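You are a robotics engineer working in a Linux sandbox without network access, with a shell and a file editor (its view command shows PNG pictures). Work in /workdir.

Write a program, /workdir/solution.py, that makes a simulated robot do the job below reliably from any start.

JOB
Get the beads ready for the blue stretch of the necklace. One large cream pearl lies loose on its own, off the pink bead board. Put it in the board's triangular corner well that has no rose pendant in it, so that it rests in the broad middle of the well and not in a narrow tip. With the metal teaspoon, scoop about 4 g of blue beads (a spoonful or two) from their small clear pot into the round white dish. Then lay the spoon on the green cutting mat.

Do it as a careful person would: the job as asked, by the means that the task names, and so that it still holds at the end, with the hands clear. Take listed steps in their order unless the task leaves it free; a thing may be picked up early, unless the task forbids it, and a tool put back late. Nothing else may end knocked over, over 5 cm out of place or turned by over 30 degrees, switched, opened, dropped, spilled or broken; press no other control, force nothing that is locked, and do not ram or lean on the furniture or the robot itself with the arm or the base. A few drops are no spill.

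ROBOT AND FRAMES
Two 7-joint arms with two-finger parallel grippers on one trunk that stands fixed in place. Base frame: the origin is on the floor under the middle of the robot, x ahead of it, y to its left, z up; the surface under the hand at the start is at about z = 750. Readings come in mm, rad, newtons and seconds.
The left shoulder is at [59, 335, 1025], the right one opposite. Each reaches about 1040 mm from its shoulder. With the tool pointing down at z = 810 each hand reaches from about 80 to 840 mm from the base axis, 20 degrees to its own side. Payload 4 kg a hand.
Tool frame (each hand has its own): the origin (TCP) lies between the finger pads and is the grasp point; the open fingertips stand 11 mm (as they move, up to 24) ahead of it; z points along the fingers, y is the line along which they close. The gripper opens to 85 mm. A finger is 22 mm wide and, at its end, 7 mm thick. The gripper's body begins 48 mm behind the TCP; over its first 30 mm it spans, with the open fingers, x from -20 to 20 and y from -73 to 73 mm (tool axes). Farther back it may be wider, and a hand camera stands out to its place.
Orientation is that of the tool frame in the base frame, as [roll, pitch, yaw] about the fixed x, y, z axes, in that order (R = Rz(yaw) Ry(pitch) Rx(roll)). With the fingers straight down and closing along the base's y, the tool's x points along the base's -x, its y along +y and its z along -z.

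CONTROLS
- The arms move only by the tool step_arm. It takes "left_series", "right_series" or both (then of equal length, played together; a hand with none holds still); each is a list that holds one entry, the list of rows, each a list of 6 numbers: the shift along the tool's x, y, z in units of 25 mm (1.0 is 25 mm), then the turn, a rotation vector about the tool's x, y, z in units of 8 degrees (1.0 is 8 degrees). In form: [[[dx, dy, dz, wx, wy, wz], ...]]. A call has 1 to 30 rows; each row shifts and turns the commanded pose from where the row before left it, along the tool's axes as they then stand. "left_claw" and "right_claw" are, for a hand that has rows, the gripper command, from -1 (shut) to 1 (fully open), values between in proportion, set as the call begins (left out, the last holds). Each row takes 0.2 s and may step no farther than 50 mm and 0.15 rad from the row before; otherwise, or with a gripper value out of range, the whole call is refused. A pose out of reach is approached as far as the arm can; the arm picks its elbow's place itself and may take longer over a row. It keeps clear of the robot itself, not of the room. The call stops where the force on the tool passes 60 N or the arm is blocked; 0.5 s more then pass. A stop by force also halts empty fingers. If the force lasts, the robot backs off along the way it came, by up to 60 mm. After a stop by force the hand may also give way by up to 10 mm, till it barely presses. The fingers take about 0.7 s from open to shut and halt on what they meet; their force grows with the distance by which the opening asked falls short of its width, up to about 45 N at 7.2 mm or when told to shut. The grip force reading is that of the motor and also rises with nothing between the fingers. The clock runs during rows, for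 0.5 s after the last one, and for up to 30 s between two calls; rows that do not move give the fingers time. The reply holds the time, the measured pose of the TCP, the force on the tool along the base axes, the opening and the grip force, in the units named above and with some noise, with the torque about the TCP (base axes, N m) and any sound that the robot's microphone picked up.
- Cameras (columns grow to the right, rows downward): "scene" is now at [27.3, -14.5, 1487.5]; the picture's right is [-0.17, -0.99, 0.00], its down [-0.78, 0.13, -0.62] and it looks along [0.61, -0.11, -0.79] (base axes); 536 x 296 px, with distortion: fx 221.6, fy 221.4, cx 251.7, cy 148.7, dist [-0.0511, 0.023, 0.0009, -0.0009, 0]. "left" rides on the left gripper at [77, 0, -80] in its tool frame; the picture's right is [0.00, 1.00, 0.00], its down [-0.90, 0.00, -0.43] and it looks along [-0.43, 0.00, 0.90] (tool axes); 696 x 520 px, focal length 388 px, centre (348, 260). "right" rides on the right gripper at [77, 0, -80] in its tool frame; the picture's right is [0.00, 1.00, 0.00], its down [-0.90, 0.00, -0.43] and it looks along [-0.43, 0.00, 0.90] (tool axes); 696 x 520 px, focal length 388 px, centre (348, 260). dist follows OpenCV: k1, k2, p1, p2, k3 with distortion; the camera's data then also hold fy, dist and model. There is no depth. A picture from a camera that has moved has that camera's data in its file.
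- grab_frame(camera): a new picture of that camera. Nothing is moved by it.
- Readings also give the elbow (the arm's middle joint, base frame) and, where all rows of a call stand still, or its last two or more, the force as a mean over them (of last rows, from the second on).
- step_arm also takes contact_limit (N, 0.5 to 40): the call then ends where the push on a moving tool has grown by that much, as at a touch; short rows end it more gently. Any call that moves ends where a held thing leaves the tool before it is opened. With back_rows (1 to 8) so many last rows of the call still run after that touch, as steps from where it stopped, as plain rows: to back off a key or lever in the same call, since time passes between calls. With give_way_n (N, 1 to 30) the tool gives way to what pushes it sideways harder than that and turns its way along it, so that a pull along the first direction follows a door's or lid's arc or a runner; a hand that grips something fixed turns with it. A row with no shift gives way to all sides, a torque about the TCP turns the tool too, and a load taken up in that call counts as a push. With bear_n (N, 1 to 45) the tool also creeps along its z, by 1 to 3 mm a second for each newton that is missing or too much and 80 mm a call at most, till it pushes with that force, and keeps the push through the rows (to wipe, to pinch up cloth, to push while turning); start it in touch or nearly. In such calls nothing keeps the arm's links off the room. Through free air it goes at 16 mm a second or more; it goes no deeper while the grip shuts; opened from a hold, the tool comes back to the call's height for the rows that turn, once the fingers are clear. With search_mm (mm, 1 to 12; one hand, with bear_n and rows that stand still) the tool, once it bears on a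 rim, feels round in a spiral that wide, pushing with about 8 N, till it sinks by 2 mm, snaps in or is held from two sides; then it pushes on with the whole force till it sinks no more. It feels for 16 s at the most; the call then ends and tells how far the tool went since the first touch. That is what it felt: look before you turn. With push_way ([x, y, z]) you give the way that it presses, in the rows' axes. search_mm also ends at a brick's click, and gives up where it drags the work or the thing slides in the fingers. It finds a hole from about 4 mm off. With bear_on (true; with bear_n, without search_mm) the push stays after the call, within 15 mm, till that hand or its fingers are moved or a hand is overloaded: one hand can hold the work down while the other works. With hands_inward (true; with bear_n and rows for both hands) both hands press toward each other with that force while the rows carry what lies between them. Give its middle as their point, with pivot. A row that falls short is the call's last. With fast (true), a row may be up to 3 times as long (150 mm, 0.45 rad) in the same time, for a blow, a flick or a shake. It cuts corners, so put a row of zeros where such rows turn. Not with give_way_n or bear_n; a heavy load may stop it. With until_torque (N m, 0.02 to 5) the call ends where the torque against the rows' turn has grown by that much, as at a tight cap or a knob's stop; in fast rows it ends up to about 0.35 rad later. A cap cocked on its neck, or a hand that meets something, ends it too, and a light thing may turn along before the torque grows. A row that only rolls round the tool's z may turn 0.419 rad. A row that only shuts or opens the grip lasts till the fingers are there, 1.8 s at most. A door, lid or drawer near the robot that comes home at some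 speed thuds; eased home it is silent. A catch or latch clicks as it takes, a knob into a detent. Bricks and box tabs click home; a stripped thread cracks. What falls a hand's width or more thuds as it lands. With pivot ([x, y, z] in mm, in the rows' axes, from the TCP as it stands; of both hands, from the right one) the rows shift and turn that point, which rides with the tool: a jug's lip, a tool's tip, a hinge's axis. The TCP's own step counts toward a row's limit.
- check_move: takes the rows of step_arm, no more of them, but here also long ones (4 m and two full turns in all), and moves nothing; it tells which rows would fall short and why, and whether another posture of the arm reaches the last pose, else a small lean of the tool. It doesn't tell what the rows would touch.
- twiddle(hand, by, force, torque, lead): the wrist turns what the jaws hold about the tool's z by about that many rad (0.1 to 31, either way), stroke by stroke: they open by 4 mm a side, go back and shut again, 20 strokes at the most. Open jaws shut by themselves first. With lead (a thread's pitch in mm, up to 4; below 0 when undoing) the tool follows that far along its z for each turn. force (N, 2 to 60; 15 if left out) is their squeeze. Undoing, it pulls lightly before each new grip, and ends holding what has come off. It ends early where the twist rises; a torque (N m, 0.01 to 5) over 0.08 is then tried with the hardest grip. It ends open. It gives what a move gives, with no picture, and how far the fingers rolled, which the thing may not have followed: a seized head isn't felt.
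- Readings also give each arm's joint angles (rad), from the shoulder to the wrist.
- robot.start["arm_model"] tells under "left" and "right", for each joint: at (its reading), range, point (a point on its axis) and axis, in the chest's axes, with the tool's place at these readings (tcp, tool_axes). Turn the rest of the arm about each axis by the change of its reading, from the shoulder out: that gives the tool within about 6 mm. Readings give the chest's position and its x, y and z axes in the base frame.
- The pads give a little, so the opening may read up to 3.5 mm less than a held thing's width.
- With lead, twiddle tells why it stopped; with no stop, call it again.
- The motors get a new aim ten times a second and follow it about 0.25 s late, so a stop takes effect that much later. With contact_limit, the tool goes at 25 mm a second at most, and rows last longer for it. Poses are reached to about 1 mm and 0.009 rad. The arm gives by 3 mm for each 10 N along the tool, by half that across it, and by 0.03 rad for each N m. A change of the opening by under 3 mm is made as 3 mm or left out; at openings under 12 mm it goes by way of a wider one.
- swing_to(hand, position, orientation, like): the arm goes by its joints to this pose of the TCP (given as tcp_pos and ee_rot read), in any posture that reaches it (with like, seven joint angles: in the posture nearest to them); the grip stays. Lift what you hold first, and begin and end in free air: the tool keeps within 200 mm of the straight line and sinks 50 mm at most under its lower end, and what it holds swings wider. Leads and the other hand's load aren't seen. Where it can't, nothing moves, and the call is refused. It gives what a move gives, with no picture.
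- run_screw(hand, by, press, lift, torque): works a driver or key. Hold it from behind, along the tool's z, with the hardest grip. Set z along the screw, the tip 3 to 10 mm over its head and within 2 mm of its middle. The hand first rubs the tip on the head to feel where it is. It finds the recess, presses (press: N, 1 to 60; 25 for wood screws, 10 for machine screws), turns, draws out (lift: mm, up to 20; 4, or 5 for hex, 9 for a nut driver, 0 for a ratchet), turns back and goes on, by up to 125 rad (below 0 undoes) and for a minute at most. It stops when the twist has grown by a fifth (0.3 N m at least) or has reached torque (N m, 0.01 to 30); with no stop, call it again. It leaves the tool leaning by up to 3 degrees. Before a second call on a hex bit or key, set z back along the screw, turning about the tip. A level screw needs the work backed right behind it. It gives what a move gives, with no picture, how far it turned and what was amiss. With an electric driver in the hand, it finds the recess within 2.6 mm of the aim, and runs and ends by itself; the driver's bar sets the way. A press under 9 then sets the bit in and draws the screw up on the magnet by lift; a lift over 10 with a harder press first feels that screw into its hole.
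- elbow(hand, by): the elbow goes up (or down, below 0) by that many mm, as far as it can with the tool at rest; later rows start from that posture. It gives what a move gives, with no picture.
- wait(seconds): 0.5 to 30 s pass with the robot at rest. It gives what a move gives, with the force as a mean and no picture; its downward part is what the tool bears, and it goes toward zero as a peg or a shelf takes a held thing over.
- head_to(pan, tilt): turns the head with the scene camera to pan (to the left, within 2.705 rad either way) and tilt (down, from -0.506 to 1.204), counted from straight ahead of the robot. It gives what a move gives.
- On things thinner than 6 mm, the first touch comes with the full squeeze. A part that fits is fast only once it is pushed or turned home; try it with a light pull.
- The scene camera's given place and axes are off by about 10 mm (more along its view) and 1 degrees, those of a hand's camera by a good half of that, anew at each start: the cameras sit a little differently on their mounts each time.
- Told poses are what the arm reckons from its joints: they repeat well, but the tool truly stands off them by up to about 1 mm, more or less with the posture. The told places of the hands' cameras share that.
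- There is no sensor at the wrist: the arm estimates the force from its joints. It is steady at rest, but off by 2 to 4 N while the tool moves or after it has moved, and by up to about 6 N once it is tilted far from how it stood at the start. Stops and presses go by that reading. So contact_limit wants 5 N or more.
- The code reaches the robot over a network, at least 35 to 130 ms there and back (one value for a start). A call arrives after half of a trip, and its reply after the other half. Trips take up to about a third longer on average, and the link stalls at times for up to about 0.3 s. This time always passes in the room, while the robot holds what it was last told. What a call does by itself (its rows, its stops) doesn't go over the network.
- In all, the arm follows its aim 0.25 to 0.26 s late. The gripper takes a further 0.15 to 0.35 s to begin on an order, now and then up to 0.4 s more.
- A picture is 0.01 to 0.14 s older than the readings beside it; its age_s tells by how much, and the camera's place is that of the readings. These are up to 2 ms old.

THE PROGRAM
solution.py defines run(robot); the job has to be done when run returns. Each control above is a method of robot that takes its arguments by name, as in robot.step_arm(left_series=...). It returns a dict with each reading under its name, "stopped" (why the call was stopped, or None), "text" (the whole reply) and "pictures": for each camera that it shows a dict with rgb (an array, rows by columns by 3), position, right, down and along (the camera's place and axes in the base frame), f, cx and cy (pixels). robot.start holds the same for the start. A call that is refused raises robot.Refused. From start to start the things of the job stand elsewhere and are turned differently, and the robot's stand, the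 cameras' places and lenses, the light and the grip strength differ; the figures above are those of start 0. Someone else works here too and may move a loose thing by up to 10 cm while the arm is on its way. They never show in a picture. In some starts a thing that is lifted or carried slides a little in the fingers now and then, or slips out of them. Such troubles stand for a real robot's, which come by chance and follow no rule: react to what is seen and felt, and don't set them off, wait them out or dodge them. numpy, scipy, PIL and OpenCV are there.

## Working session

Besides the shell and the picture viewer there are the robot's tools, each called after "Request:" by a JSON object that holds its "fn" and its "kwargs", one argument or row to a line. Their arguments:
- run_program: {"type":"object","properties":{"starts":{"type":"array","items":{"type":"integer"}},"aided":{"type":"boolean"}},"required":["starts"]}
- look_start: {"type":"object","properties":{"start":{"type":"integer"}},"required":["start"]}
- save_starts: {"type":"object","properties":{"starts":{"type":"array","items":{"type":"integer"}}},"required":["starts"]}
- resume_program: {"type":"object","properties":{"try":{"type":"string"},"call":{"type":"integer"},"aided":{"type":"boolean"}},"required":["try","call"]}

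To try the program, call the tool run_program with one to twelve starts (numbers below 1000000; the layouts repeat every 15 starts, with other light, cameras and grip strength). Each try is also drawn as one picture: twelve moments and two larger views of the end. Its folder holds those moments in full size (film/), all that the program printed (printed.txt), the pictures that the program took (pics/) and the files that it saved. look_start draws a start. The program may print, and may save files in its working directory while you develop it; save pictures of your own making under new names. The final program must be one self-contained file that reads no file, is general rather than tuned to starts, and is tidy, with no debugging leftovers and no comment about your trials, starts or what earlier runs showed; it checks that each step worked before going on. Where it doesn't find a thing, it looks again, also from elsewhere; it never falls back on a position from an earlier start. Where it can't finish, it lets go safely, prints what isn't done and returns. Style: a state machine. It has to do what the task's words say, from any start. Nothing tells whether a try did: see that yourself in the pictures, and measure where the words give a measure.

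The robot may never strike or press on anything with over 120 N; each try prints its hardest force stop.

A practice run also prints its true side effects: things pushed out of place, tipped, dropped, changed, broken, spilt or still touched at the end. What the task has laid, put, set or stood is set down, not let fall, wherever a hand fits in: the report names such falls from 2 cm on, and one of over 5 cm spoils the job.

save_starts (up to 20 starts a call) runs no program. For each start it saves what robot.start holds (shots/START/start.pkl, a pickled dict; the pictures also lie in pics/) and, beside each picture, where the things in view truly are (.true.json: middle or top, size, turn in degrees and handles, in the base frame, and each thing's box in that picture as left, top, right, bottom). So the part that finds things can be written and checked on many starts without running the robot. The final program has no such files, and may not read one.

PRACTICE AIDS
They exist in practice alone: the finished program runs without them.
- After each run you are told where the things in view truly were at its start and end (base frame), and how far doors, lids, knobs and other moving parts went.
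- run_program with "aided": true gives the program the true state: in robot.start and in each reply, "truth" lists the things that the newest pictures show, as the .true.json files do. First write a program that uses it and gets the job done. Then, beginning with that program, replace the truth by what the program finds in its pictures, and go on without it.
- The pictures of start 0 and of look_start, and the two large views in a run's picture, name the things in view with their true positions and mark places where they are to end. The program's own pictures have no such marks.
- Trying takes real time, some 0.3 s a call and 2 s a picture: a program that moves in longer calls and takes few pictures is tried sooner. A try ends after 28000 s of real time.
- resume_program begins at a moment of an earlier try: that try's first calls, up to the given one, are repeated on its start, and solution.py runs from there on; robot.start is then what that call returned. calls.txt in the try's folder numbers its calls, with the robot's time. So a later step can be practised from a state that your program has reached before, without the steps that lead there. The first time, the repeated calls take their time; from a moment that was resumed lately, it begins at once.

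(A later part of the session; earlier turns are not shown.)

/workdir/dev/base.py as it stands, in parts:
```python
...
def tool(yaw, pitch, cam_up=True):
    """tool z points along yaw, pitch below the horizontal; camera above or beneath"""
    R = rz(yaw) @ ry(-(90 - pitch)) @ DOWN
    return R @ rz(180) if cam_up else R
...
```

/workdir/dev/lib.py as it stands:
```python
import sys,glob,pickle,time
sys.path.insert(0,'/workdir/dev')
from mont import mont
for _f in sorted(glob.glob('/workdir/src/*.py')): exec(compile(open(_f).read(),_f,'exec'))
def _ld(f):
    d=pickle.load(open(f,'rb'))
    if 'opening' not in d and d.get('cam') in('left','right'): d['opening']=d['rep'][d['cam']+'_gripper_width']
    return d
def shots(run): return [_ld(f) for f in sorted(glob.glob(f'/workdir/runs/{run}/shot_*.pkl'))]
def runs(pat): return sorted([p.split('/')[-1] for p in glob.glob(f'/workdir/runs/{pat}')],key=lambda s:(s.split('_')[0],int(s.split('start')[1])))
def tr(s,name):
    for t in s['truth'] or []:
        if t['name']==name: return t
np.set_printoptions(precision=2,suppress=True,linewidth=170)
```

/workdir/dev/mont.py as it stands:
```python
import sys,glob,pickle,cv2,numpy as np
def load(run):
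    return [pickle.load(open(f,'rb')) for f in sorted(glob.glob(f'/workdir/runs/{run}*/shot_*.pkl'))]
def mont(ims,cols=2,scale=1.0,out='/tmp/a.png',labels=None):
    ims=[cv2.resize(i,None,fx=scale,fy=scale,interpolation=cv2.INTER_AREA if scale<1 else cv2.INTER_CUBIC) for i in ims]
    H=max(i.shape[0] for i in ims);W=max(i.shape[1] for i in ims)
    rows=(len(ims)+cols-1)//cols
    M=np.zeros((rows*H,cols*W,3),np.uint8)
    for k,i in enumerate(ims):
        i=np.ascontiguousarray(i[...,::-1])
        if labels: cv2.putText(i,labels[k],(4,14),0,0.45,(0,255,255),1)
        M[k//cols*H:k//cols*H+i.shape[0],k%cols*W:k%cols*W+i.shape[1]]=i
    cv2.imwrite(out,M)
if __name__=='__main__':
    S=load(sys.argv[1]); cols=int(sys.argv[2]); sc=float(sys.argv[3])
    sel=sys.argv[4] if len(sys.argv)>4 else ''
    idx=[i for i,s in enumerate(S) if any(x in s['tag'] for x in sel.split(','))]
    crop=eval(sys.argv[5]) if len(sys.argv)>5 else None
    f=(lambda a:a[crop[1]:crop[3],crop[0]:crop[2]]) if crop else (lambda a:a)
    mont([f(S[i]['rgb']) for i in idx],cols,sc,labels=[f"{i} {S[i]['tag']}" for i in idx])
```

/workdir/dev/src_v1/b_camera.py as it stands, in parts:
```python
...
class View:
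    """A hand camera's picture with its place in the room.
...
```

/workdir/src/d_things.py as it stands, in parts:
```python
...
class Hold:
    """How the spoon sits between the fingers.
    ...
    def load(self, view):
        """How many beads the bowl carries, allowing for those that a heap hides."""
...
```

```bash
cd /workdir && cat > dev/log.sh <<'E'
#!/bin/bash
# compact log
sed -E 's/cpu ([0-9.]+) /c\1 /; s/, 750.0\]/]/; s/ yaws / y/; s/ shots / s/; s/ hold None//; s/\.0\b//g' /workdir/runs/$1/log.txt | cut -c1-${2:-170}
E
chmod +x dev/log.sh; dev/log.sh 019_start0 | head -50; echo; dev/log.sh 019_start1 | head -70
```

```text
  49.6 survey right c11.9 s12 pot [597.6, -287.4] w 85.1 beads 0 y[0, 0] dip 0
  63.6 choose_well right c0.2 s14 pot [597.6, -287.4] w 85.1 beads 0 y[0, 0] dip 0
  77.3 pick_pearl right c0.4 s16 pot [597.6, -287.4] w 8.1 beads 0 y[0, 0] dip 0
  88.6 place_pearl right c0.1 s16 pot [597.6, -287.4] w 11.8 beads 0 y[0, 0] dip 0
  93 check_pearl right c0.2 s17 pot [597.6, -287.4] w 85.1 beads 0 y[0, 0] dip 0
  93 plan_spoon right c0.6 s17 pot [597.6, -287.4] w 85.1 beads 0 y[0, 0] dip 0
 110.8 take_spoon right c0.9 s19 pot [597.6, -287.4] hold [98, 0, 0, 0] w 7.8 beads 0 y[0, 0] dip 0
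 110.8    load 0
 110.8 check_load right c0.1 s20 pot [597.6, -287.4] hold [98, 0, 0, 0] w 7.8 beads 0 y[0, 0] dip 0
 121.2 aim_at_pot right c0.9 s21 pot [592.3, -284.3] hold [95.4, -0.9, 0.2, -0.8] w 7.8 beads 0 y[-60, -25] dip 0
 135.2 scoop right c0 s22 pot [592.3, -284.3] hold [95.4, -0.9, 0.2, -0.8] w 7 beads 0 y[-60, -25] dip 0
 135.2    load 8
 135.2 check_load right c0.1 s23 pot [592.3, -284.3] hold [95.4, -0.9, 0.2, -0.8] w 7 beads 0 y[-60, -25] dip 0
 154.9    load 0
 154.9 pour right c0.3 s25 pot [592.3, -284.3] hold [95.4, -0.9, 0.2, -0.8] w 6.7 beads 0 y[-60, -30] dip 0
 157    dish 8
 159.2    dish 8
 159.2 weigh right c0.1 s27 pot [592.3, -284.3] hold [95.4, -0.9, 0.2, -0.8] w 6.7 beads 8 y[-60, -30] dip 0
 169 aim_at_pot right c1 s28 pot [590.1, -278.3] hold [82, -2.4, -0, 0.2] w 6.7 beads 8 y[-45, -45] dip 0
 182.7 scoop right c0 s29 pot [590.1, -278.3] hold [82, -2.4, -0, 0.2] w 6.7 beads 8 y[-45, -45] dip 0
 182.7    load 12
 182.7 check_load right c0.1 s30 pot [590.1, -278.3] hold [82, -2.4, -0, 0.2] w 6.7 beads 8 y[-45, -45] dip 0
 190.4 shed right c0.1 s31 pot [590.6, -279.3] hold [82, -2.4, -0, 0.2] w 6.7 beads 8 y[-45, -45] dip 26
 190.4    load 14
 190.4 check_load right c0.2 s32 pot [590.6, -279.3] hold [82, -2.4, -0, 0.2] w 6.7 beads 8 y[-45, -45] dip 26
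 199.1 shed right c0.2 s33 pot [591.1, -278.8] hold [82, -2.4, -0, 0.2] w 6.7 beads 8 y[-45, -45] dip 30
 199.1    load 14
 199.1 check_load right c0.1 s34 pot [591.1, -278.8] hold [82, -2.4, -0, 0.2] w 6.7 beads 8 y[-45, -45] dip 30
 207.8 shed right c0.2 s35 pot [591.1, -278.8] hold [82, -2.4, -0, 0.2] w 6.3 beads 8 y[-45, -45] dip 34
 207.8    load 8
 207.8 check_load right c0.1 s36 pot [591.1, -278.8] hold [82, -2.4, -0, 0.2] w 6.3 beads 8 y[-45, -45] dip 34
 225.2    load 0
 225.2 pour right c0.3 s38 pot [591.1, -278.8] hold [82, -2.4, -0, 0.2] w 5.9 beads 8 y[-45, -45] dip 34
 227.3    dish 15
 229.6    dish 15
 229.6 weigh right c0.1 s40 pot [591.1, -278.8] hold [82, -2.4, -0, 0.2] w 5.5 beads 15 y[-45, -45] dip 34
 238.7 SETBACK the spoon's bowl was not made out
 238.7 aim_at_pot right c0.9 s41 pot [589.8, -277.6] hold [82, -2.4, -0, 0.2] w 5.5 beads 15 y[-60, -60] dip 34
 241.1 recover right c0 s41 pot [589.8, -277.6] hold [82, -2.4, -0, 0.2] w 5.5 beads 15 y[-60, -60] dip 34
 241.1    load 0
 241.1 check_load right c0.1 s42 pot [589.8, -277.6] hold [82, -2.4, -0, 0.2] w 5.5 beads 15 y[-60, -60] dip 34
 246.5 aim_at_pot right c0.9 s43 pot [589.6, -276.8] hold [95.7, 3.4, -0.2, -22] w 5.5 beads 15 y[-60, -60] dip 34
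 260.4 scoop right c0 s44 pot [589.6, -276.8] hold [95.7, 3.4, -0.2, -22] w 5.2 beads 15 y[-60, -60] dip 0
 260.4    load 0
 260.4 check_load right c0.1 s45 pot [589.6, -276.8] hold [95.7, 3.4, -0.2, -22] w 5.2 beads 15 y[-60, -60] dip 0
 265.5 aim_at_pot right c0.7 s46 pot [571.5, -246] hold [95.7, 3.4, -0.2, -22] w 5.2 beads 15 y[-60, -60] dip 0
 272.9 SETBACK the spoon's bowl was not made out
 272.9 aim_at_pot right c0.9 s47 pot [570.7, -245] hold [95.7, 3.4, -0.2, -22] w 5.2 beads 15 y[-60, -60] dip 0
 275.4 recover right c0 s47 pot [570.7, -245] hold [95.7, 3.4, -0.2, -22] w 5.2 beads 15 y[-60, -60] dip 0
 275.4    load 0

  47.1 survey right c13 s12 pot [426.4, 88.9] w 85.1 beads 0 y[0, 0] dip 0
  61.6 choose_well right c0.2 s14 pot [426.4, 88.9] w 85.1 beads 0 y[0, 0] dip 0
  72.9 pick_pearl right c0.4 s16 pot [426.4, 88.9] w 8 beads 0 y[0, 0] dip 0
  83.8 place_pearl right c0.1 s16 pot [426.4, 88.9] w 12.5 beads 0 y[0, 0] dip 0
  87.4 swing right
  92.6 check_pearl right c0.3 s17 pot [426.4, 88.9] w 85.1 beads 0 y[0, 0] dip 0
  98.7 plan_spoon left c0.7 s17 pot [426.4, 88.9] w 85.1 beads 0 y[0, 0] dip 0
 101 swing left
 126.3 take_spoon left c1.1 s19 pot [426.4, 88.9] hold [98, 0, 0, 0] w 7.7 beads 0 y[0, 0] dip 0
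 126.3    load 0
 126.3 check_load left c0.1 s20 pot [426.4, 88.9] hold [98, 0, 0, 0] w 7.7 beads 0 y[0, 0] dip 0
 135.2 aim_at_pot left c0.9 s21 pot [424.3, 90.2] hold [96.3, -2.3, -0.3, -0.2] w 7.7 beads 0 y[75, 75] dip 0
 148.6 scoop left c0 s22 pot [424.3, 90.2] hold [96.3, -2.3, -0.3, -0.2] w 7.7 beads 0 y[75, 75] dip 0
 148.6    load 12
 148.6 check_load left c0.1 s23 pot [424.3, 90.2] hold [96.3, -2.3, -0.3, -0.2] w 7.7 beads 0 y[75, 75] dip 0
 163.1    load 0
 163.1 pour left c0.2 s25 pot [424.3, 90.2] hold [96.3, -2.3, -0.3, -0.2] w 7.7 beads 0 y[75, 75] dip 0
 165    dish 15
 167.1    dish 15
 167.1 weigh left c0.1 s27 pot [424.3, 90.2] hold [96.3, -2.3, -0.3, -0.2] w 7.7 beads 15 y[75, 75] dip 0
 175.3 aim_at_pot left c0.9 s28 pot [423.3, 92.6] hold [96.8, -3.4, -0.3, 0.1] w 7.7 beads 15 y[75, 75] dip 0
 188.5 scoop left c0 s29 pot [423.3, 92.6] hold [96.8, -3.4, -0.3, 0.1] w 7.7 beads 15 y[75, 75] dip 0
 188.5    load 11
 188.5 check_load left c0.1 s30 pot [423.3, 92.6] hold [96.8, -3.4, -0.3, 0.1] w 7.7 beads 15 y[75, 75] dip 0
 195.7 shed left c0.2 s31 pot [424.3, 92.6] hold [96.8, -3.4, -0.3, 0.1] w 7.7 beads 15 y[75, 75] dip 26
 195.7    load 8
 195.7 check_load left c0.1 s32 pot [424.3, 92.6] hold [96.8, -3.4, -0.3, 0.1] w 7.7 beads 15 y[75, 75] dip 26
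 203.8 shed left c0.2 s33 pot [424.3, 92.6] hold [96.8, -3.4, -0.3, 0.1] w 7.7 beads 15 y[75, 75] dip 30
 203.8    load 8
 203.8 check_load left c0.1 s34 pot [424.3, 92.6] hold [96.8, -3.4, -0.3, 0.1] w 7.7 beads 15 y[75, 75] dip 30
 212 shed left c0.1 s35 pot [424.3, 92.6] hold [96.8, -3.4, -0.3, 0.1] w 7.7 beads 15 y[75, 75] dip 34
 212    load 9
 212 check_load left c0.1 s36 pot [424.3, 92.6] hold [96.8, -3.4, -0.3, 0.1] w 7.7 beads 15 y[75, 75] dip 34
 220.9 shed left c0.2 s37 pot [424.3, 92.1] hold [96.8, -3.4, -0.3, 0.1] w 7.7 beads 15 y[75, 75] dip 38
 220.9    load 8
 220.9 check_load left c0.1 s38 pot [424.3, 92.1] hold [96.8, -3.4, -0.3, 0.1] w 7.7 beads 15 y[75, 75] dip 38
 229.7 shed left c0.1 s39 pot [424.3, 92.1] hold [96.8, -3.4, -0.3, 0.1] w 7.7 beads 15 y[75, 75] dip 42
 229.7    load 8
 229.7 check_load left c0.1 s40 pot [424.3, 92.1] hold [96.8, -3.4, -0.3, 0.1] w 7.7 beads 15 y[75, 75] dip 42
 239.6 shed left c0.1 s41 pot [424.3, 92.1] hold [96.8, -3.4, -0.3, 0.1] w 7.7 beads 15 y[75, 75] dip 46
 239.6    load 0
 239.6 check_load left c0.1 s42 pot [424.3, 92.1] hold [96.8, -3.4, -0.3, 0.1] w 7.7 beads 15 y[75, 75] dip 46
 244.4 aim_at_pot left c0.9 s43 pot [424, 91.4] hold [96.7, -3.9, -0.2, 0.5] w 7.7 beads 15 y[75, 75] dip 46
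 257.6 scoop left c0 s44 pot [424, 91.4] hold [96.7, -3.9, -0.2, 0.5] w 7.7 beads 15 y[75, 75] dip 0
 257.6    load 6
 257.6 check_load left c0.1 s45 pot [424, 91.4] hold [96.7, -3.9, -0.2, 0.5] w 7.7 beads 15 y[75, 75] dip 0
 264.9 shed left c0.1 s46 pot [424, 92.4] hold [96.7, -3.9, -0.2, 0.5] w 7.7 beads 15 y[75, 75] dip 26
 264.9    load 6
 264.9 check_load left c0.1 s47 pot [424, 92.4] hold [96.7, -3.9, -0.2, 0.5] w 7.7 beads 15 y[75, 75] dip 26
 272.8 shed left c0.1 s48 pot [423.5, 91.9] hold [96.7, -3.9, -0.2, 0.5] w 7.7 beads 15 y[75, 75] dip 30
 272.8    load 6
 272.8 check_load left c0.1 s49 pot [423.5, 91.9] hold [96.7, -3.9, -0.2, 0.5] w 7.7 beads 15 y[75, 75] dip 30
 281.1 shed left c0.2 s50 pot [423.5, 92.4] hold [96.7, -3.9, -0.2, 0.5] w 7.7 beads 15 y[75, 75] dip 34
 281.1    load 6
 281.1 check_load left c0.1 s51 pot [423.5, 92.4] hold [96.7, -3.9, -0.2, 0.5] w 7.7 beads 15 y[75, 75] dip 34
 289.8 shed left c0.2 s52 pot [423.5, 91.9] hold [96.7, -3.9, -0.2, 0.5] w 7.7 beads 15 y[75, 75] dip 38
 289.8    load 11
 289.8 check_load left c0.1 s53 pot [423.5, 91.9] hold [96.7, -3.9, -0.2, 0.5] w 7.7 beads 15 y[75, 75] dip 38
 298.8 shed left c0.2 s54 pot [423.5, 90.9] hold [96.7, -3.9, -0.2, 0.5] w 7.7 beads 15 y[75, 75] dip 42
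 298.8    load 11
 298.8 check_load left c0.1 s55 pot [423.5, 90.9] hold [96.7, -3.9, -0.2, 0.5] w 7.7 beads 15 y[75, 75] dip 42
 308.5 shed left c0.2 s56 pot [423.5, 90.9] hold [96.7, -3.9, -0.2, 0.5] w 7.7 beads 15 y[75, 75] dip 46
 308.5    load 5
 308.5 check_load left c0.1 s57 pot [423.5, 90.9] hold [96.7, -3.9, -0.2, 0.5] w 7.7 beads 15 y[75, 75] dip 46
 318.4 shed left c0.2 s58 pot [423.5, 90.9] hold [96.7, -3.9, -0.2, 0.5] w 7.7 beads 15 y[75, 75] dip 50
 318.4    load 0
 318.4 check_load left c0.1 s59 pot [423.5, 90.9] hold [96.7, -3.9, -0.2, 0.5] w 7.7 beads 15 y[75, 75] dip 50
 323.2 aim_at_pot left c0.9 s60 pot [423.3, 90.8] hold [93.7, -8.1, -0.1, 2.6] w 7.7 beads 15 y[75, 75] dip 50
 336.8 scoop left c0 s61 pot [423.3, 90.8] hold [93.7, -8.1, -0.1, 2.6] w 7.7 beads 15 y[75, 75] dip 0
 336.8    load 11
```

```bash
cd /workdir && cat > dev/crops.py <<'E'
exec(open('/workdir/dev/lib.py').read())
run=sys.argv[1]; tags=sys.argv[2].split(','); box=eval(sys.argv[3]); cols=int(sys.argv[4]); sc=float(sys.argv[5])
lo,hi=eval(sys.argv[6]) if len(sys.argv)>6 else (0,999)
ims=[];lab=[]
for r in runs(run):
  for i,s in enumerate(shots(r)):
    if (s['tag'] in tags or tags==['all']) and lo<=i<=hi:
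        im=s['rgb'][box[1]:box[3],box[0]:box[2]]
        g=min(2.0,130/np.median(s['rgb'][:300]))
        ims.append(np.clip(im*max(1,g),0,255).astype(np.uint8)); l=f"{r.split('start')[1]}:{i} {s['tag'][:7]} d{s.get('dip',0):.0f}"
        if s['hold'] and s['tag'] in('check_load','pour','shed'): l+=' L%d'%Hold(*s['hold']).load(View(s,s['mount']))
        lab.append(l)
mont(ims,cols,sc,labels=lab)
E
python3 dev/crops.py 019_start1 check_load 270,50,430,230 9 1.2
```

```text
(no output)
```

View /tmp/a.png

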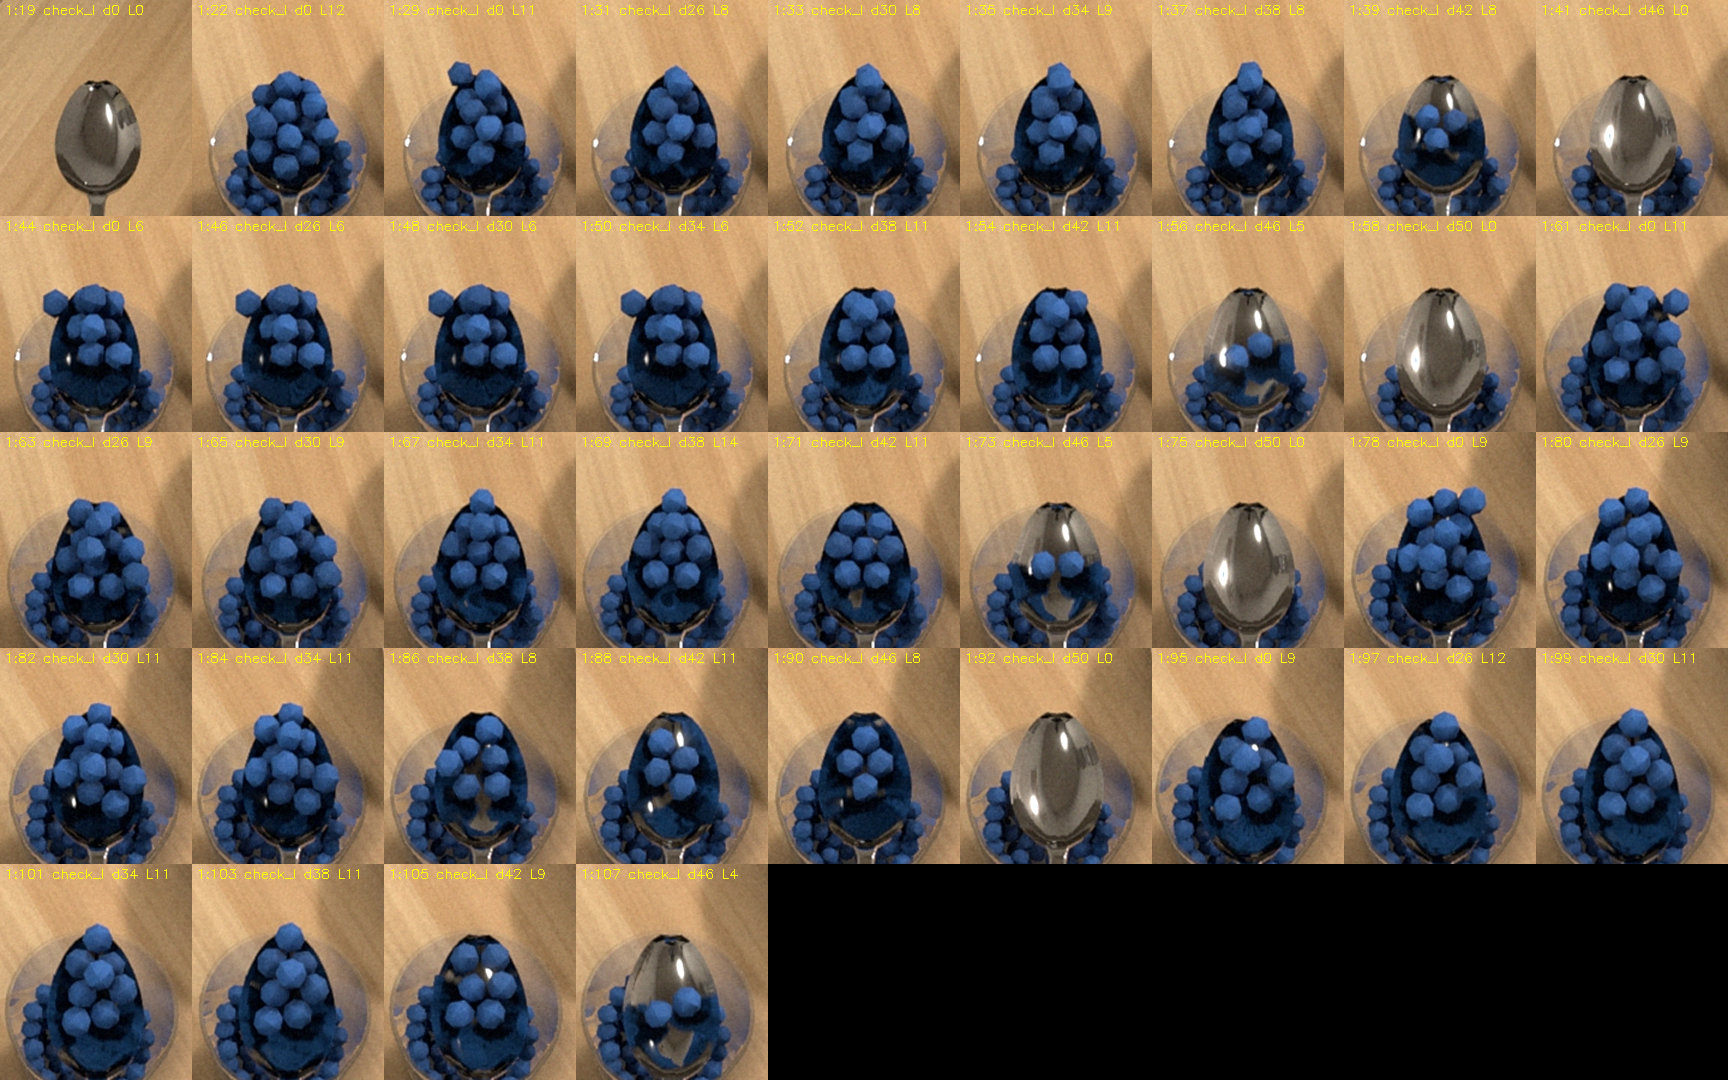

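```bash
cd /workdir && python3 dev/crops.py 019_start0 all 150,0,546,520 7 0.6 19,53; dev/log.sh 019_start0 | sed -n 51,64p; python3 - <<'E'
exec(open('/workdir/dev/lib.py').read())
for i,s in enumerate(shots('019_start0')):
    if i>=19:
        t=tr(s,'teaspoon'); v=View(s,s['mount']); p=tr(s,'pot of blue beads')
        if t: print(i,s['tag'],round(s['time']),s['opening'],Hold.FRAME@(v.tool.T@(np.array(t['centre'])-v.tcp)-Hold.PINCH),t['tilt'],p and p['centre'])
E
```

```text
 275.4 check_load right c0.1 s48 pot [570.7, -245] hold [95.7, 3.4, -0.2, -22] w 5.2 beads 15 y[-60, -60] dip 0
 281.3 aim_at_pot right c0.9 s49 pot [571.2, -245.6] hold [98.9, 14.3, -0.2, -55] w 5.2 beads 15 y[-60, -60] dip 0
 296.5 scoop right c0 s50 pot [571.2, -245.6] hold [98.9, 14.3, -0.2, -55] w 5.2 beads 15 y[-60, -60] dip 0
 296.5    load 0
 296.5 check_load right c0.1 s51 pot [571.2, -245.6] hold [98.9, 14.3, -0.2, -55] w 5.2 beads 15 y[-60, -60] dip 0
 297.8 check right hand would fall short: row 10, 11 (row 10: the arm would meet the robot's body; short by 184 mm and 0.297 rad; another posture of the arm reaches the l
 297.8 check right hand would fall short: row 10, 11 (row 10: the arm would meet the robot's body; short by 161 mm and 0.262 rad; another posture of the arm reaches the l
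 297.8 check right hand would fall short: row 10, 11 (row 10: the arm would meet the robot's body; short by 295 mm and 0.506 rad; another posture of the arm reaches the l
 297.8 check right hand would fall short: row 10, 11 (row 10: the arm would meet the robot's body; short by 248 mm and 0.89 rad; another posture of the arm reaches the la
 297.8 check right hand would fall short: row 10, 11 (row 10: the arm would meet the robot's body; short by 248 mm and 0.89 rad; another posture of the arm reaches the la
 297.8 check right hand would fall short: row 10, 11 (row 10: the arm would meet the robot's body; short by 295 mm and 0.506 rad; another posture of the arm reaches the l
 297.8 check right hand would fall short: row 10, 11 (row 10: the arm would meet the other arm; short by 18 mm and 0.035 rad; another posture of the arm reaches the last 
 297.8 check right hand would fall short: row 10, 11 (row 10: the arm would meet the other arm; short by 18 mm and 0.035 rad; another posture of the arm reaches the last 
 297.8 check right hand would fall short: row 10, 11 (row 10: the arm would meet the robot's body; short by 198 mm and 0.646 rad; another posture of the arm reaches the l
19 check_load 111 7.8 [27.4   0.52 -0.6 ] 0 [591.0, -285.0, 780.0]
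20 aim_at_pot 121 7.8 [26.17  0.33 -1.15] 32 [591.0, -285.0, 780.0]
21 scoop 124 7.8 [25.09  0.45 -0.82] 74 [591.0, -285.0, 780.0]
22 check_load 135 7.0 [17.11  0.23 -0.32] 3 [591.0, -277.0, 780.0]
23 pour 143 7.0 [16.83  1.03 -1.14] 4 [591.0, -277.0, 780.0]
24 pour 155 6.7 [14.4   0.68 -1.15] 4 [591.0, -277.0, 780.0]
25 weigh 157 6.7 [14.02  0.49 -1.06] 32 [591.0, -277.0, 780.0]
26 weigh 159 6.7 [14.14  0.4  -1.6 ] 32 [591.0, -277.0, 780.0]
27 aim_at_pot 169 6.7 [11.57  0.56 -1.98] 33 [591.0, -277.0, 780.0]
28 scoop 171 6.7 [11.81 -0.32 -1.73] 76 [591.0, -277.0, 780.0]
29 check_load 183 6.7 [11.12  0.33 -1.05] 4 [591.0, -278.0, 780.0]
30 shed 184 6.7 [10.97  0.15 -1.36] 3 [591.0, -278.0, 780.0]
31 check_load 190 6.7 [10.97  0.66 -1.3 ] 4 [591.0, -278.0, 780.0]
32 shed 192 6.7 [10.95  0.17 -1.2 ] 4 [591.0, -278.0, 780.0]
33 check_load 199 6.7 [10.63  0.28 -1.7 ] 4 [591.0, -278.0, 780.0]
34 shed 201 6.7 [11.42  0.44 -1.89] 3 [591.0, -278.0, 780.0]
35 check_load 208 6.3 [ 7.44  0.28 -1.61] 5 [589.0, -277.0, 780.0]
36 pour 214 6.3 [ 8.14  0.39 -1.86] 5 [589.0, -277.0, 780.0]
37 pour 225 5.9 [-3.78  0.67 -1.45] 7 [589.0, -277.0, 780.0]
38 weigh 227 5.5 [-6.44  0.21 -1.11] 37 [589.0, -277.0, 780.0]
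39 weigh 230 5.5 [-6.02  0.59 -1.76] 37 [589.0, -277.0, 780.0]
40 aim_at_pot 239 5.5 [-11.7    0.23  -0.55] 40 [589.0, -277.0, 780.0]
41 check_load 241 5.5 [-12.4   -0.01  -1.09] 10 [589.0, -277.0, 780.0]
42 aim_at_pot 246 5.5 [-13.58  -0.28  -0.35] 45 [589.0, -277.0, 780.0]
43 scoop 249 5.5 [-13.25   0.43   0.19] 82 [589.0, -277.0, 780.0]
44 check_load 260 5.2 [-14.94  -0.31  -0.54] 13 [571.0, -245.0, 780.0]
45 aim_at_pot 266 5.2 [-14.44  -0.43   0.12] 40 [571.0, -245.0, 780.0]
46 aim_at_pot 273 5.2 [-14.69   0.13  -0.41] 40 [571.0, -245.0, 780.0]
47 check_load 275 5.2 [-15.35  -0.53  -0.19] 13 [571.0, -245.0, 780.0]
48 aim_at_pot 281 5.2 [-14.73  -0.65   0.2 ] 40 [571.0, -245.0, 780.0]
49 scoop 284 5.2 [-14.35  -0.37  -0.2 ] 75 [571.0, -245.0, 780.0]
50 check_load 296 5.2 [-15.54  -0.4   -0.09] 43 [550.0, -218.0, 780.0]
```

View /tmp/a.png

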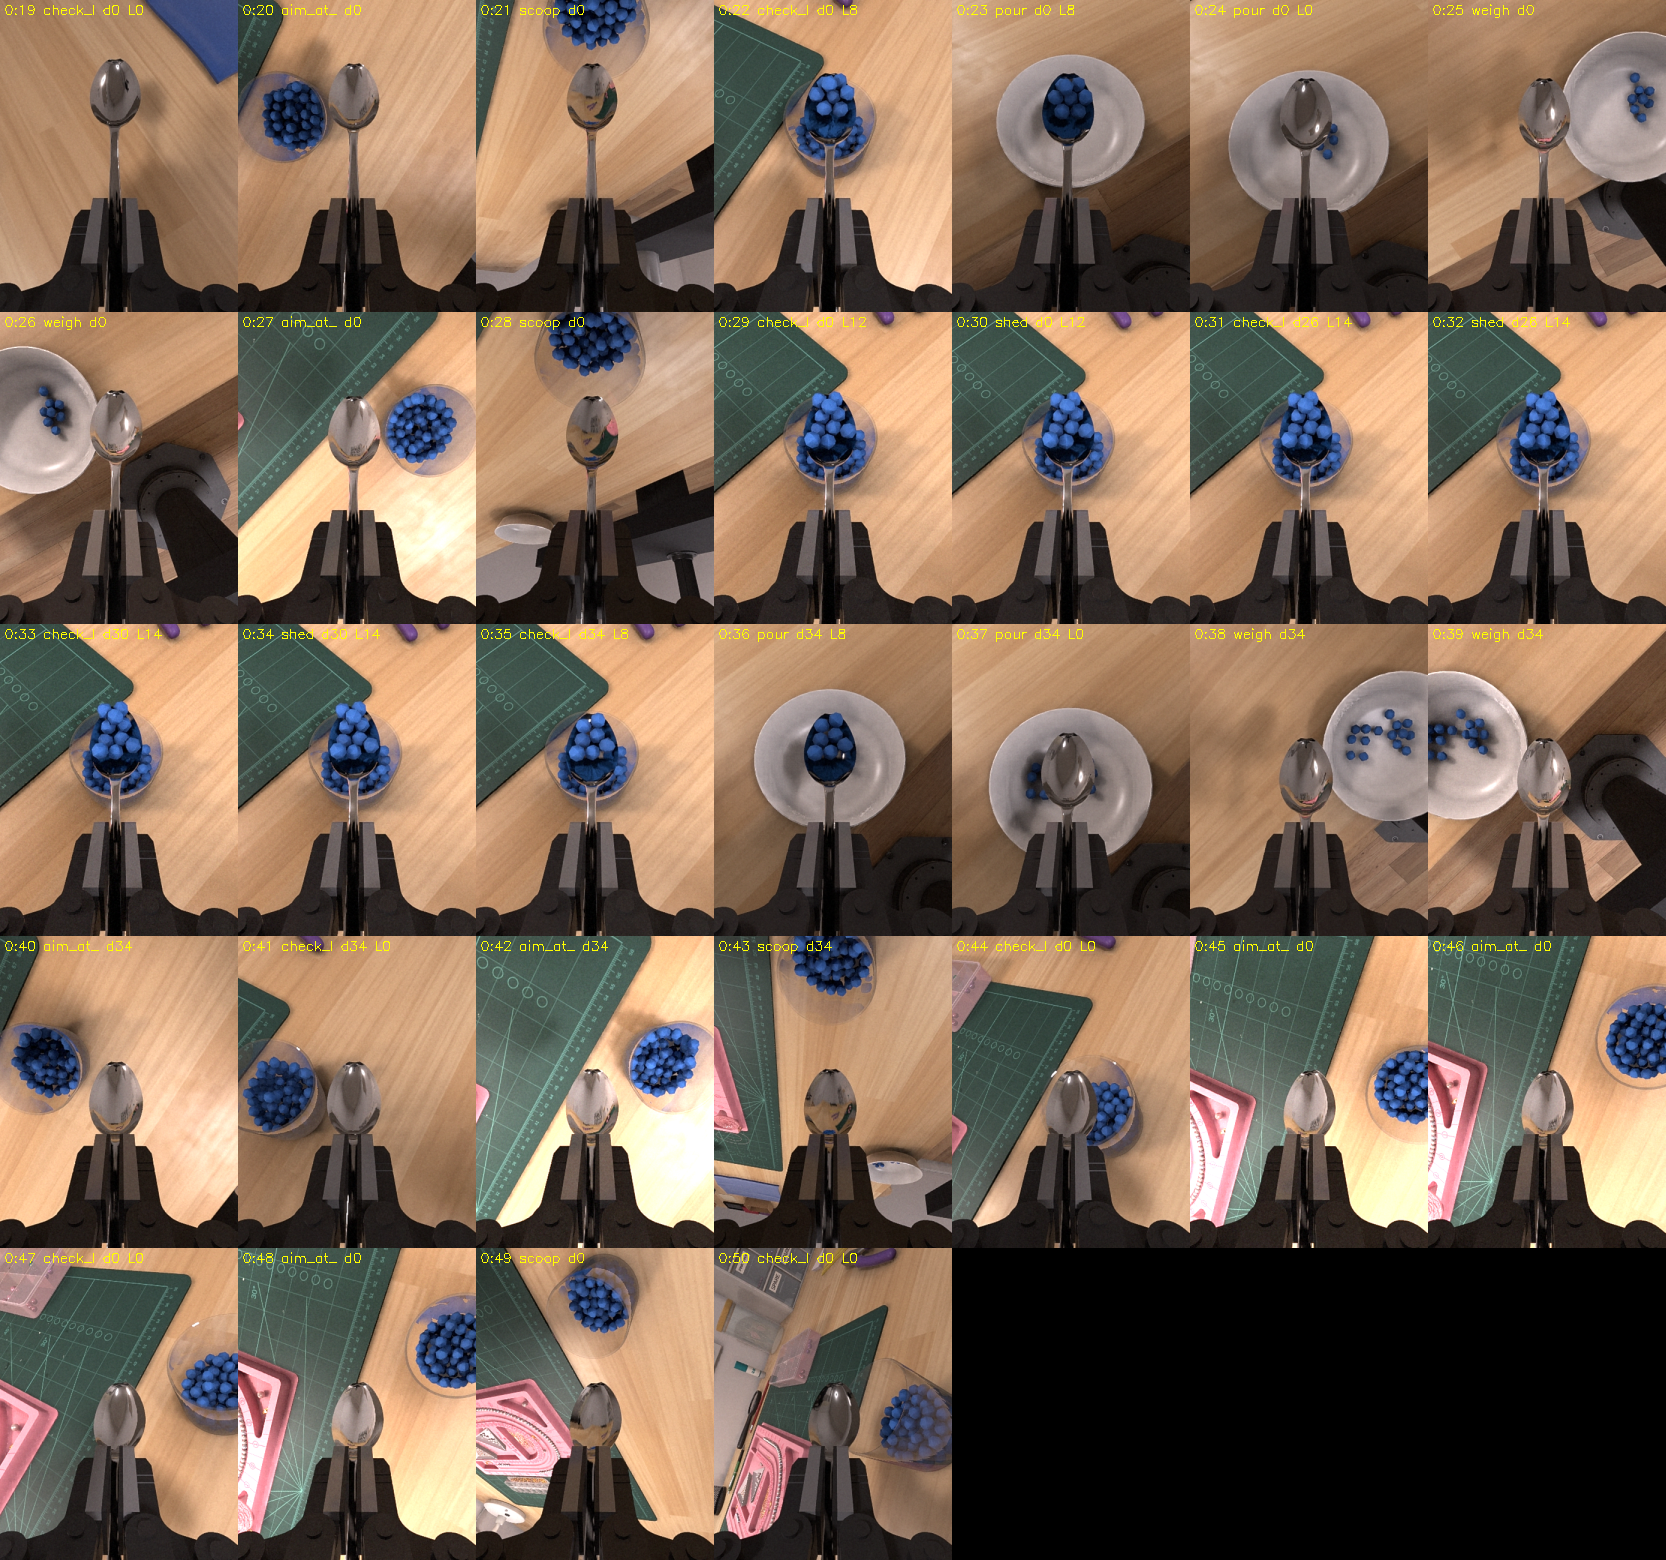

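```bash
cd /workdir && for s in 2 3; do echo == $s; dev/log.sh 019_start$s 200| tail -n +6 | grep -v -E "check_load| shed " | head -48; done
```

```text
== 2
  84.1 plan_spoon right c0.8 s17 pot [474.2, 70.6] w 85.2 beads 0 y[0, 0] dip 0
 101.3 take_spoon right c1 s19 pot [474.2, 70.6] hold [98, 0, 0, 0] w 7.7 beads 0 y[0, 0] dip 0
 101.3    load 3
 108.3 SETBACK stopped in row 11 (right hand): the held thing left the tool; the commanded pose is now the measured one
 108.3 pour right c0.1 s20 pot [474.2, 70.6] hold [98, 0, 0, 0] w 0 beads 0 y[0, 0] dip 0
 111.4 recover right c0 s20 pot [474.2, 70.6] w 6 beads 0 y[0, 0] dip 0
 128.4 plan_spoon right c2.1 s21 pot [474.2, 70.6] w 85.2 beads 0 y[0, 0] dip 0
 128.4 check right hand would fall short: row 13, 14 (row 13: the arm would meet the other arm; short by 69 mm and 0 rad; another posture of the arm reaches the last pose)
 147.7 take_spoon right c1 s23 pot [474.2, 70.6] hold [98, 0, 0, 0] w 7.7 beads 0 y[0, 0] dip 0
 147.7    load 0
 154.5 aim_at_pot right c0.9 s25 pot [469.3, 73.4] hold [93.8, 3.4, 0.1, 4.4] w 7.7 beads 0 y[-15, -15] dip 0
 167.9 scoop right c0 s26 pot [469.3, 73.4] hold [93.8, 3.4, 0.1, 4.4] w 7.7 beads 0 y[-15, -15] dip 0
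 167.9    load 14
 182.5    load 0
 182.5 pour right c0.2 s29 pot [469.3, 73.4] hold [93.8, 3.4, 0.1, 4.4] w 7.7 beads 0 y[-15, -15] dip 0
 184.4    dish 16
 186.5    dish 15
 186.5 weigh right c0.1 s31 pot [469.3, 73.4] hold [93.8, 3.4, 0.1, 4.4] w 7.7 beads 16 y[-15, -15] dip 0
 203.3 lay_spoon right c0.5 s32 pot [469.3, 73.4] w 23.5 beads 16 y[-15, -15] dip 0
 205.8 check_spoon right c0.9 s33 pot [469.3, 73.4] w 85.2 beads 16 y[-15, -15] dip 0
 212 finish right c0.1 s33 pot [469.3, 73.4] w 85.2 beads 16 y[-15, -15] dip 0
== 3
  96.1 plan_spoon left c0.8 s17 pot [414.3, -190.4] w 85.1 beads 0 y[0, 0] dip 0
  98.5 swing left
 111.1 check left hand would fall short: row 6, 7, 10, 11 (row 6: the arm would meet the other arm; short by 96 mm and 0.244 rad; another posture of the arm reaches the last pose)
 113.3 swing left
 114.4 check left hand would fall short: row 6, 10 (row 6: the arm would meet the other arm; short by 47 mm and 0.14 rad; another posture of the arm reaches the last pose)
 116.6 swing left
 134.2 take_spoon left c1 s19 pot [414.3, -190.4] hold [98, 0, 0, 0] w 7.6 beads 0 y[0, 0] dip 0
 134.2    load 0
 135.4 check left hand would fall short: row 3, 4, 9, 10 (row 3: the arm would meet the other arm; short by 95 mm and 0.244 rad; another posture of the arm reaches the last pose)
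 135.4 check left hand would fall short: row 3, 4, 9, 10 (row 3: the arm would meet the other arm; short by 95 mm and 0.244 rad; another posture of the arm reaches the last pose)
 135.4 check left hand would fall short: row 3, 4, 9 (row 3: the arm would meet the other arm; short by 47 mm and 0.14 rad; another posture of the arm reaches the last pose)
 135.4 check left hand would fall short: row 3, 4, 9 (row 3: the arm would meet the other arm; short by 47 mm and 0.14 rad; another posture of the arm reaches the last pose)
 135.4 check left hand would fall short: row 3, 4, 9 (row 3: the arm would meet the other arm; short by 95 mm and 0.244 rad; another posture of the arm reaches the last pose)
 135.4 check left hand would fall short: row 3, 4, 9 (row 3: the arm would meet the other arm; short by 95 mm and 0.244 rad; another posture of the arm reaches the last pose)
 146.5 aim_at_pot left c0.9 s21 pot [414.6, -190.9] hold [98, -1.3, -0.2, -2] w 7.6 beads 0 y[0, 0] dip 0
 160.8 scoop left c0 s22 pot [414.6, -190.9] hold [98, -1.3, -0.2, -2] w 7.6 beads 0 y[0, 0] dip 0
 160.8    load 12
 176.5    load 0
 176.5 pour left c0.3 s25 pot [414.6, -190.9] hold [98, -1.3, -0.2, -2] w 7.6 beads 0 y[0, 15] dip 0
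 178.6    dish 13
 180.8    dish 13
 180.8 weigh left c0.1 s27 pot [414.6, -190.9] hold [98, -1.3, -0.2, -2] w 7.6 beads 13 y[0, 15] dip 0
 183 check left hand would fall short: row 3, 4, 9 (row 3: the arm would meet the other arm; short by 56 mm and 0.087 rad; another posture of the arm reaches the last pose)
 183 check left hand would fall short: row 3, 4, 9 (row 3: the arm would meet the other arm; short by 30 mm and 0 rad; another posture of the arm reaches the last pose)
 183 check left hand would fall short: row 3, 4, 9 (row 3: the arm would meet the other arm; short by 30 mm and 0 rad; another posture of the arm reaches the last pose)
 183 check left hand would fall short: row 3, 4, 9 (row 3: the arm would meet the other arm; short by 30 mm and 0 rad; another posture of the arm reaches the last pose)
 183 check left hand would fall short: row 3, 4, 9 (row 3: the arm would meet the other arm; short by 30 mm and 0 rad; another posture of the arm reaches the last pose)
 183 check left hand would fall short: row 3, 4, 9 (row 3: the arm would meet the other arm; short by 56 mm and 0.087 rad; another posture of the arm reaches the last pose)
 183 check left hand would fall short: row 3, 4, 9 (row 3: the arm would meet the other arm; short by 56 mm and 0.087 rad; another posture of the arm reaches the last pose)
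 183 check left hand would fall short: row 3, 4, 9 (row 3: the arm would meet the other arm; short by 56 mm and 0.087 rad; another posture of the arm reaches the last pose)
 183 check left hand would fall short: row 3, 4, 9, 10 (row 3: the arm would meet the other arm; short by 56 mm and 0.087 rad; another posture of the arm reaches the last pose)
 183 check left hand would fall short: row 3, 4, 9, 10 (row 3: the arm would meet the other arm; short by 56 mm and 0.087 rad; another posture of the arm reaches the last pose)
 183 SETBACK the left hand has no way to go on
 183 aim_at_pot left c0.6 s27 pot [414.6, -190.9] hold [98, -1.3, -0.2, -2] w 7.6 beads 13 y[0, 15] dip 0
 186 recover left c0 s27 pot [414.6, -190.9] hold [98, -1.3, -0.2, -2] w 7.6 beads 13 y[0, 15] dip 0
 186    load 0
 187.3 check left hand would fall short: row 3, 4, 9 (row 3: the arm would meet the other arm; short by 56 mm and 0.087 rad; another posture of the arm reaches the last pose)
 187.3 check left hand would fall short: row 3, 4, 9 (row 3: the arm would meet the other arm; short by 30 mm and 0 rad; another posture of the arm reaches the last pose)
 187.3 check left hand would fall short: row 3, 4, 9 (row 3: the arm would meet the other arm; short by 30 mm and 0 rad; another posture of the arm reaches the last pose)
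 187.3 check left hand would fall short: row 3, 4, 9 (row 3: the arm would meet the other arm; short by 30 mm and 0 rad; another posture of the arm reaches the last pose)
 187.3 check left hand would fall short: row 3, 4, 9 (row 3: the arm would meet the other arm; short by 30 mm and 0 rad; another posture of the arm reaches the last pose)
 187.3 check left hand would fall short: row 3, 4, 9 (row 3: the arm would meet the other arm; short by 56 mm and 0.087 rad; another posture of the arm reaches the last pose)
 187.3 check left hand would fall short: row 3, 4, 9 (row 3: the arm would meet the other arm; short by 56 mm and 0.087 rad; another posture of the arm reaches the last pose)
 187.3 check left hand would fall short: row 3, 4, 9 (row 3: the arm would meet the other arm; short by 56 mm and 0.087 rad; another posture of the arm reaches the last pose)
 187.3 check left hand would fall short: row 3, 4, 9, 10 (row 3: the arm would meet the other arm; short by 56 mm and 0.087 rad; another posture of the arm reaches the last pose)
 187.3 check left hand would fall short: row 3, 4, 9, 10 (row 3: the arm would meet the other arm; short by 56 mm and 0.087 rad; another posture of the arm reaches the last pose)
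 187.3 SETBACK the left hand has no way to go on
 187.3 aim_at_pot left c0.7 s28 pot [414.6, -190.9] hold [98, -1.3, -0.2, -2] w 7.6 beads 13 y[0, 15] dip 0
```

```bash
cd /workdir && for s in 4 7; do echo == $s; dev/log.sh 019_start$s 200| tail -n +5 | grep -v -E "check_load| shed |choose_well|pendant|recover" | head -42; done
```

```text
== 4
  85.3 check_pearl right c0.2 s17 pot [530.5, -142.1] w 85.3 beads 0 y[0, 0] dip 0
  85.3 plan_spoon right c1.9 s17 pot [530.5, -142.1] w 85.3 beads 0 y[0, 0] dip 0
 108.9 SETBACK stopped in row 8 (left hand): the held thing left the tool; the commanded pose is now the measured one
 108.9 shift_spoon left c1 s18 pot [530.5, -142.1] w 0 beads 0 y[0, 0] dip 0
 118.1 plan_spoon left c2.9 s19 pot [530.5, -142.1] w 85.3 beads 0 y[0, 0] dip 0
 135.7 SETBACK the fingers missed
 135.7 shift_spoon left c1 s20 pot [530.5, -142.1] w 0 beads 0 y[0, 0] dip 0
 149.6 plan_spoon right c1.8 s21 pot [530.5, -142.1] w 85.3 beads 0 y[0, 0] dip 0
 152 swing right
 178.3 take_spoon right c1.1 s23 pot [530.5, -142.1] hold [98, 0, 0, 0] w 7.6 beads 0 y[0, 0] dip 0
 178.3    load 0
 186.7 aim_at_pot right c1 s25 pot [531.5, -140.8] hold [97, -1.6, 1.9, 24.2] w 7.6 beads 0 y[-45, -45] dip 0
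 200.2 scoop right c0 s26 pot [531.5, -140.8] hold [97, -1.6, 1.9, 24.2] w 2.9 beads 0 y[-45, -45] dip 0
 200.2    load 0
 205.4 aim_at_pot right c0.8 s28 pot [534.5, -137.5] hold [103.4, 6.9, 7.3, 68] w 2.9 beads 0 y[-60, -25] dip 0
 208.1 SETBACK the right hand fell short of its aim
 208.1 scoop right c0 s28 pot [534.5, -137.5] hold [103.4, 6.9, 7.3, 68] w 2.9 beads 0 y[-60, -25] dip 0
 213.3 swing right
 317.4 SETBACK the spoon is nowhere to be seen
 317.4 plan_spoon left c30.5 s37 pot [534.5, -137.5] w 85.3 beads 0 y[-60, -25] dip 0
 407.2 SETBACK the spoon is nowhere to be seen
 407.2 plan_spoon right c30.5 s46 pot [534.5, -137.5] w 85.3 beads 0 y[-60, -25] dip 0
 494.8 SETBACK the spoon is nowhere to be seen
 494.8 plan_spoon left c28.1 s55 pot [534.5, -137.5] w 85.3 beads 0 y[-60, -25] dip 0
 511.3 swing left
 603.5 SETBACK the spoon is nowhere to be seen
 603.5 plan_spoon right c29 s64 pot [534.5, -137.5] w 85.3 beads 0 y[-60, -25] dip 0
 611.2 plan_spoon right c2.8 s65 pot [534.5, -137.5] w 85.3 beads 0 y[-60, -25] dip 0
 611.2 SETBACK the right hand cannot get there
 611.2 shift_spoon right c0.2 s65 pot [534.5, -137.5] w 85.3 beads 0 y[-60, -25] dip 0
 617 plan_spoon right c1.6 s65 pot [534.5, -137.5] w 85.3 beads 0 y[-60, -25] dip 0
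 617 SETBACK the right hand cannot get there
 617 shift_spoon right c0.2 s65 pot [534.5, -137.5] w 85.3 beads 0 y[-60, -25] dip 0
 621.5 plan_spoon right c0.2 s65 pot [534.5, -137.5] w 85.3 beads 0 y[-60, -25] dip 0
 621.5 SETBACK the right hand cannot get there
 621.5 shift_spoon right c1.1 s65 pot [534.5, -137.5] w 85.3 beads 0 y[-60, -25] dip 0
 625.5 plan_spoon right c0.2 s65 pot [534.5, -137.5] w 85.3 beads 0 y[-60, -25] dip 0
 625.5 SETBACK the right hand cannot get there
 625.5 shift_spoon right c1.1 s65 pot [534.5, -137.5] w 85.3 beads 0 y[-60, -25] dip 0
 629.6 plan_spoon right c0.2 s65 pot [534.5, -137.5] w 85.3 beads 0 y[-60, -25] dip 0
 629.6 SETBACK the right hand cannot get there
 629.6 shift_spoon right c1.2 s65 pot [534.5, -137.5] w 85.3 beads 0 y[-60, -25] dip 0
== 7
 107 plan_spoon left c0.7 s21 pot [534.5, -16] w 85.1 beads 0 y[0, 0] dip 0
 122 take_spoon left c1.1 s23 pot [534.5, -16] hold [98, 0, 0, 0] w 7.8 beads 0 y[0, 0] dip 0
 122    load 0
 130.4 aim_at_pot left c0.8 s25 pot [530.1, -11] hold [90.3, 3.5, 0.1, 2.8] w 7 beads 0 y[-105, -105] dip 0
 144.3 scoop left c0 s26 pot [530.1, -11] hold [90.3, 3.5, 0.1, 2.8] w 7 beads 0 y[-105, -105] dip 0
 144.3    load 9
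 160    load 0
 160 pour left c0.2 s29 pot [530.1, -11] hold [90.3, 3.5, 0.1, 2.8] w 7 beads 0 y[-105, -105] dip 0
 162.1    dish 11
 164.4    dish 10
 164.4 weigh left c0.1 s31 pot [530.1, -11] hold [90.3, 3.5, 0.1, 2.8] w 7 beads 11 y[-105, -105] dip 0
 172.9 aim_at_pot left c0.9 s32 pot [529.6, -9.6] hold [88.9, 3.4, -0.1, 0.3] w 7 beads 11 y[-105, -105] dip 0
 186.6 scoop left c0 s33 pot [529.6, -9.6] hold [88.9, 3.4, -0.1, 0.3] w 6.7 beads 11 y[-105, -105] dip 0
 186.6    load 11
 194.2    load 12
 202.7    load 12
 211.7    load 9
 221    load 3
 236.5    load 0
 236.5 pour left c0.2 s44 pot [533.1, 1.4] hold [88.9, 3.4, -0.1, 0.3] w 6.3 beads 11 y[-105, -120] dip 38
 238.6    dish 13
 240.9    dish 13
 240.9 weigh left c0.1 s46 pot [533.1, 1.4] hold [88.9, 3.4, -0.1, 0.3] w 6.3 beads 13 y[-105, -120] dip 38
 249.3 aim_at_pot left c0.8 s47 pot [533.3, 9.8] hold [74, 5.2, 0.5, -5.1] w 6.3 beads 13 y[-120, -120] dip 38
 267.9 put_back left c0.1 s47 pot [533.3, 9.8] w 15.9 beads 13 y[-120, -120] dip 38
 271.7 plan_spoon left c1.8 s48 pot [533.3, 9.8] w 85.1 beads 13 y[-120, -120] dip 38
 288.9 SETBACK stopped in row 7 (left hand): the held thing left the tool; the commanded pose is now the measured one
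 288.9 take_spoon left c1 s50 pot [533.3, 9.8] hold [98, 0, 0, 0] w 0 beads 13 y[-120, -120] dip 38
 295.6 plan_spoon left c1.6 s51 pot [533.3, 9.8] w 85.1 beads 13 y[-120, -120] dip 38
 312.5 take_spoon left c0.8 s53 pot [533.3, 9.8] hold [98, 0, 0, 0] w 7.8 beads 13 y[-120, -120] dip 38
 312.5    load 0
 321.1 SETBACK the spoon's bowl was not made out
 321.1 aim_at_pot left c0.8 s55 pot [534.1, 9.5] hold [98, 0, 0, 0] w 3 beads 13 y[-105, -105] dip 38
 323.6    load 0
 329.9 SETBACK the spoon's bowl was not made out
 329.9 aim_at_pot left c0.9 s57 pot [533.3, 9.5] hold [98, 0, 0, 0] w 3 beads 13 y[-120, -120] dip 38
 332.2    load 0
 338.1 SETBACK the spoon's bowl was not made out
 338.1 aim_at_pot left c0.8 s59 pot [533.3, 9.8] hold [98, 0, 0, 0] w 3 beads 13 y[-120, -120] dip 38
 361.4 put_back left c0.1 s59 pot [533.3, 9.8] w 18.9 beads 13 y[-120, -120] dip 38
 364.8 plan_spoon left c1.7 s60 pot [533.3, 9.8] w 85.1 beads 13 y[-120, -120] dip 38
 381 SETBACK stopped in row 6 (left hand): the held thing left the tool; the commanded pose is now the measured one
```

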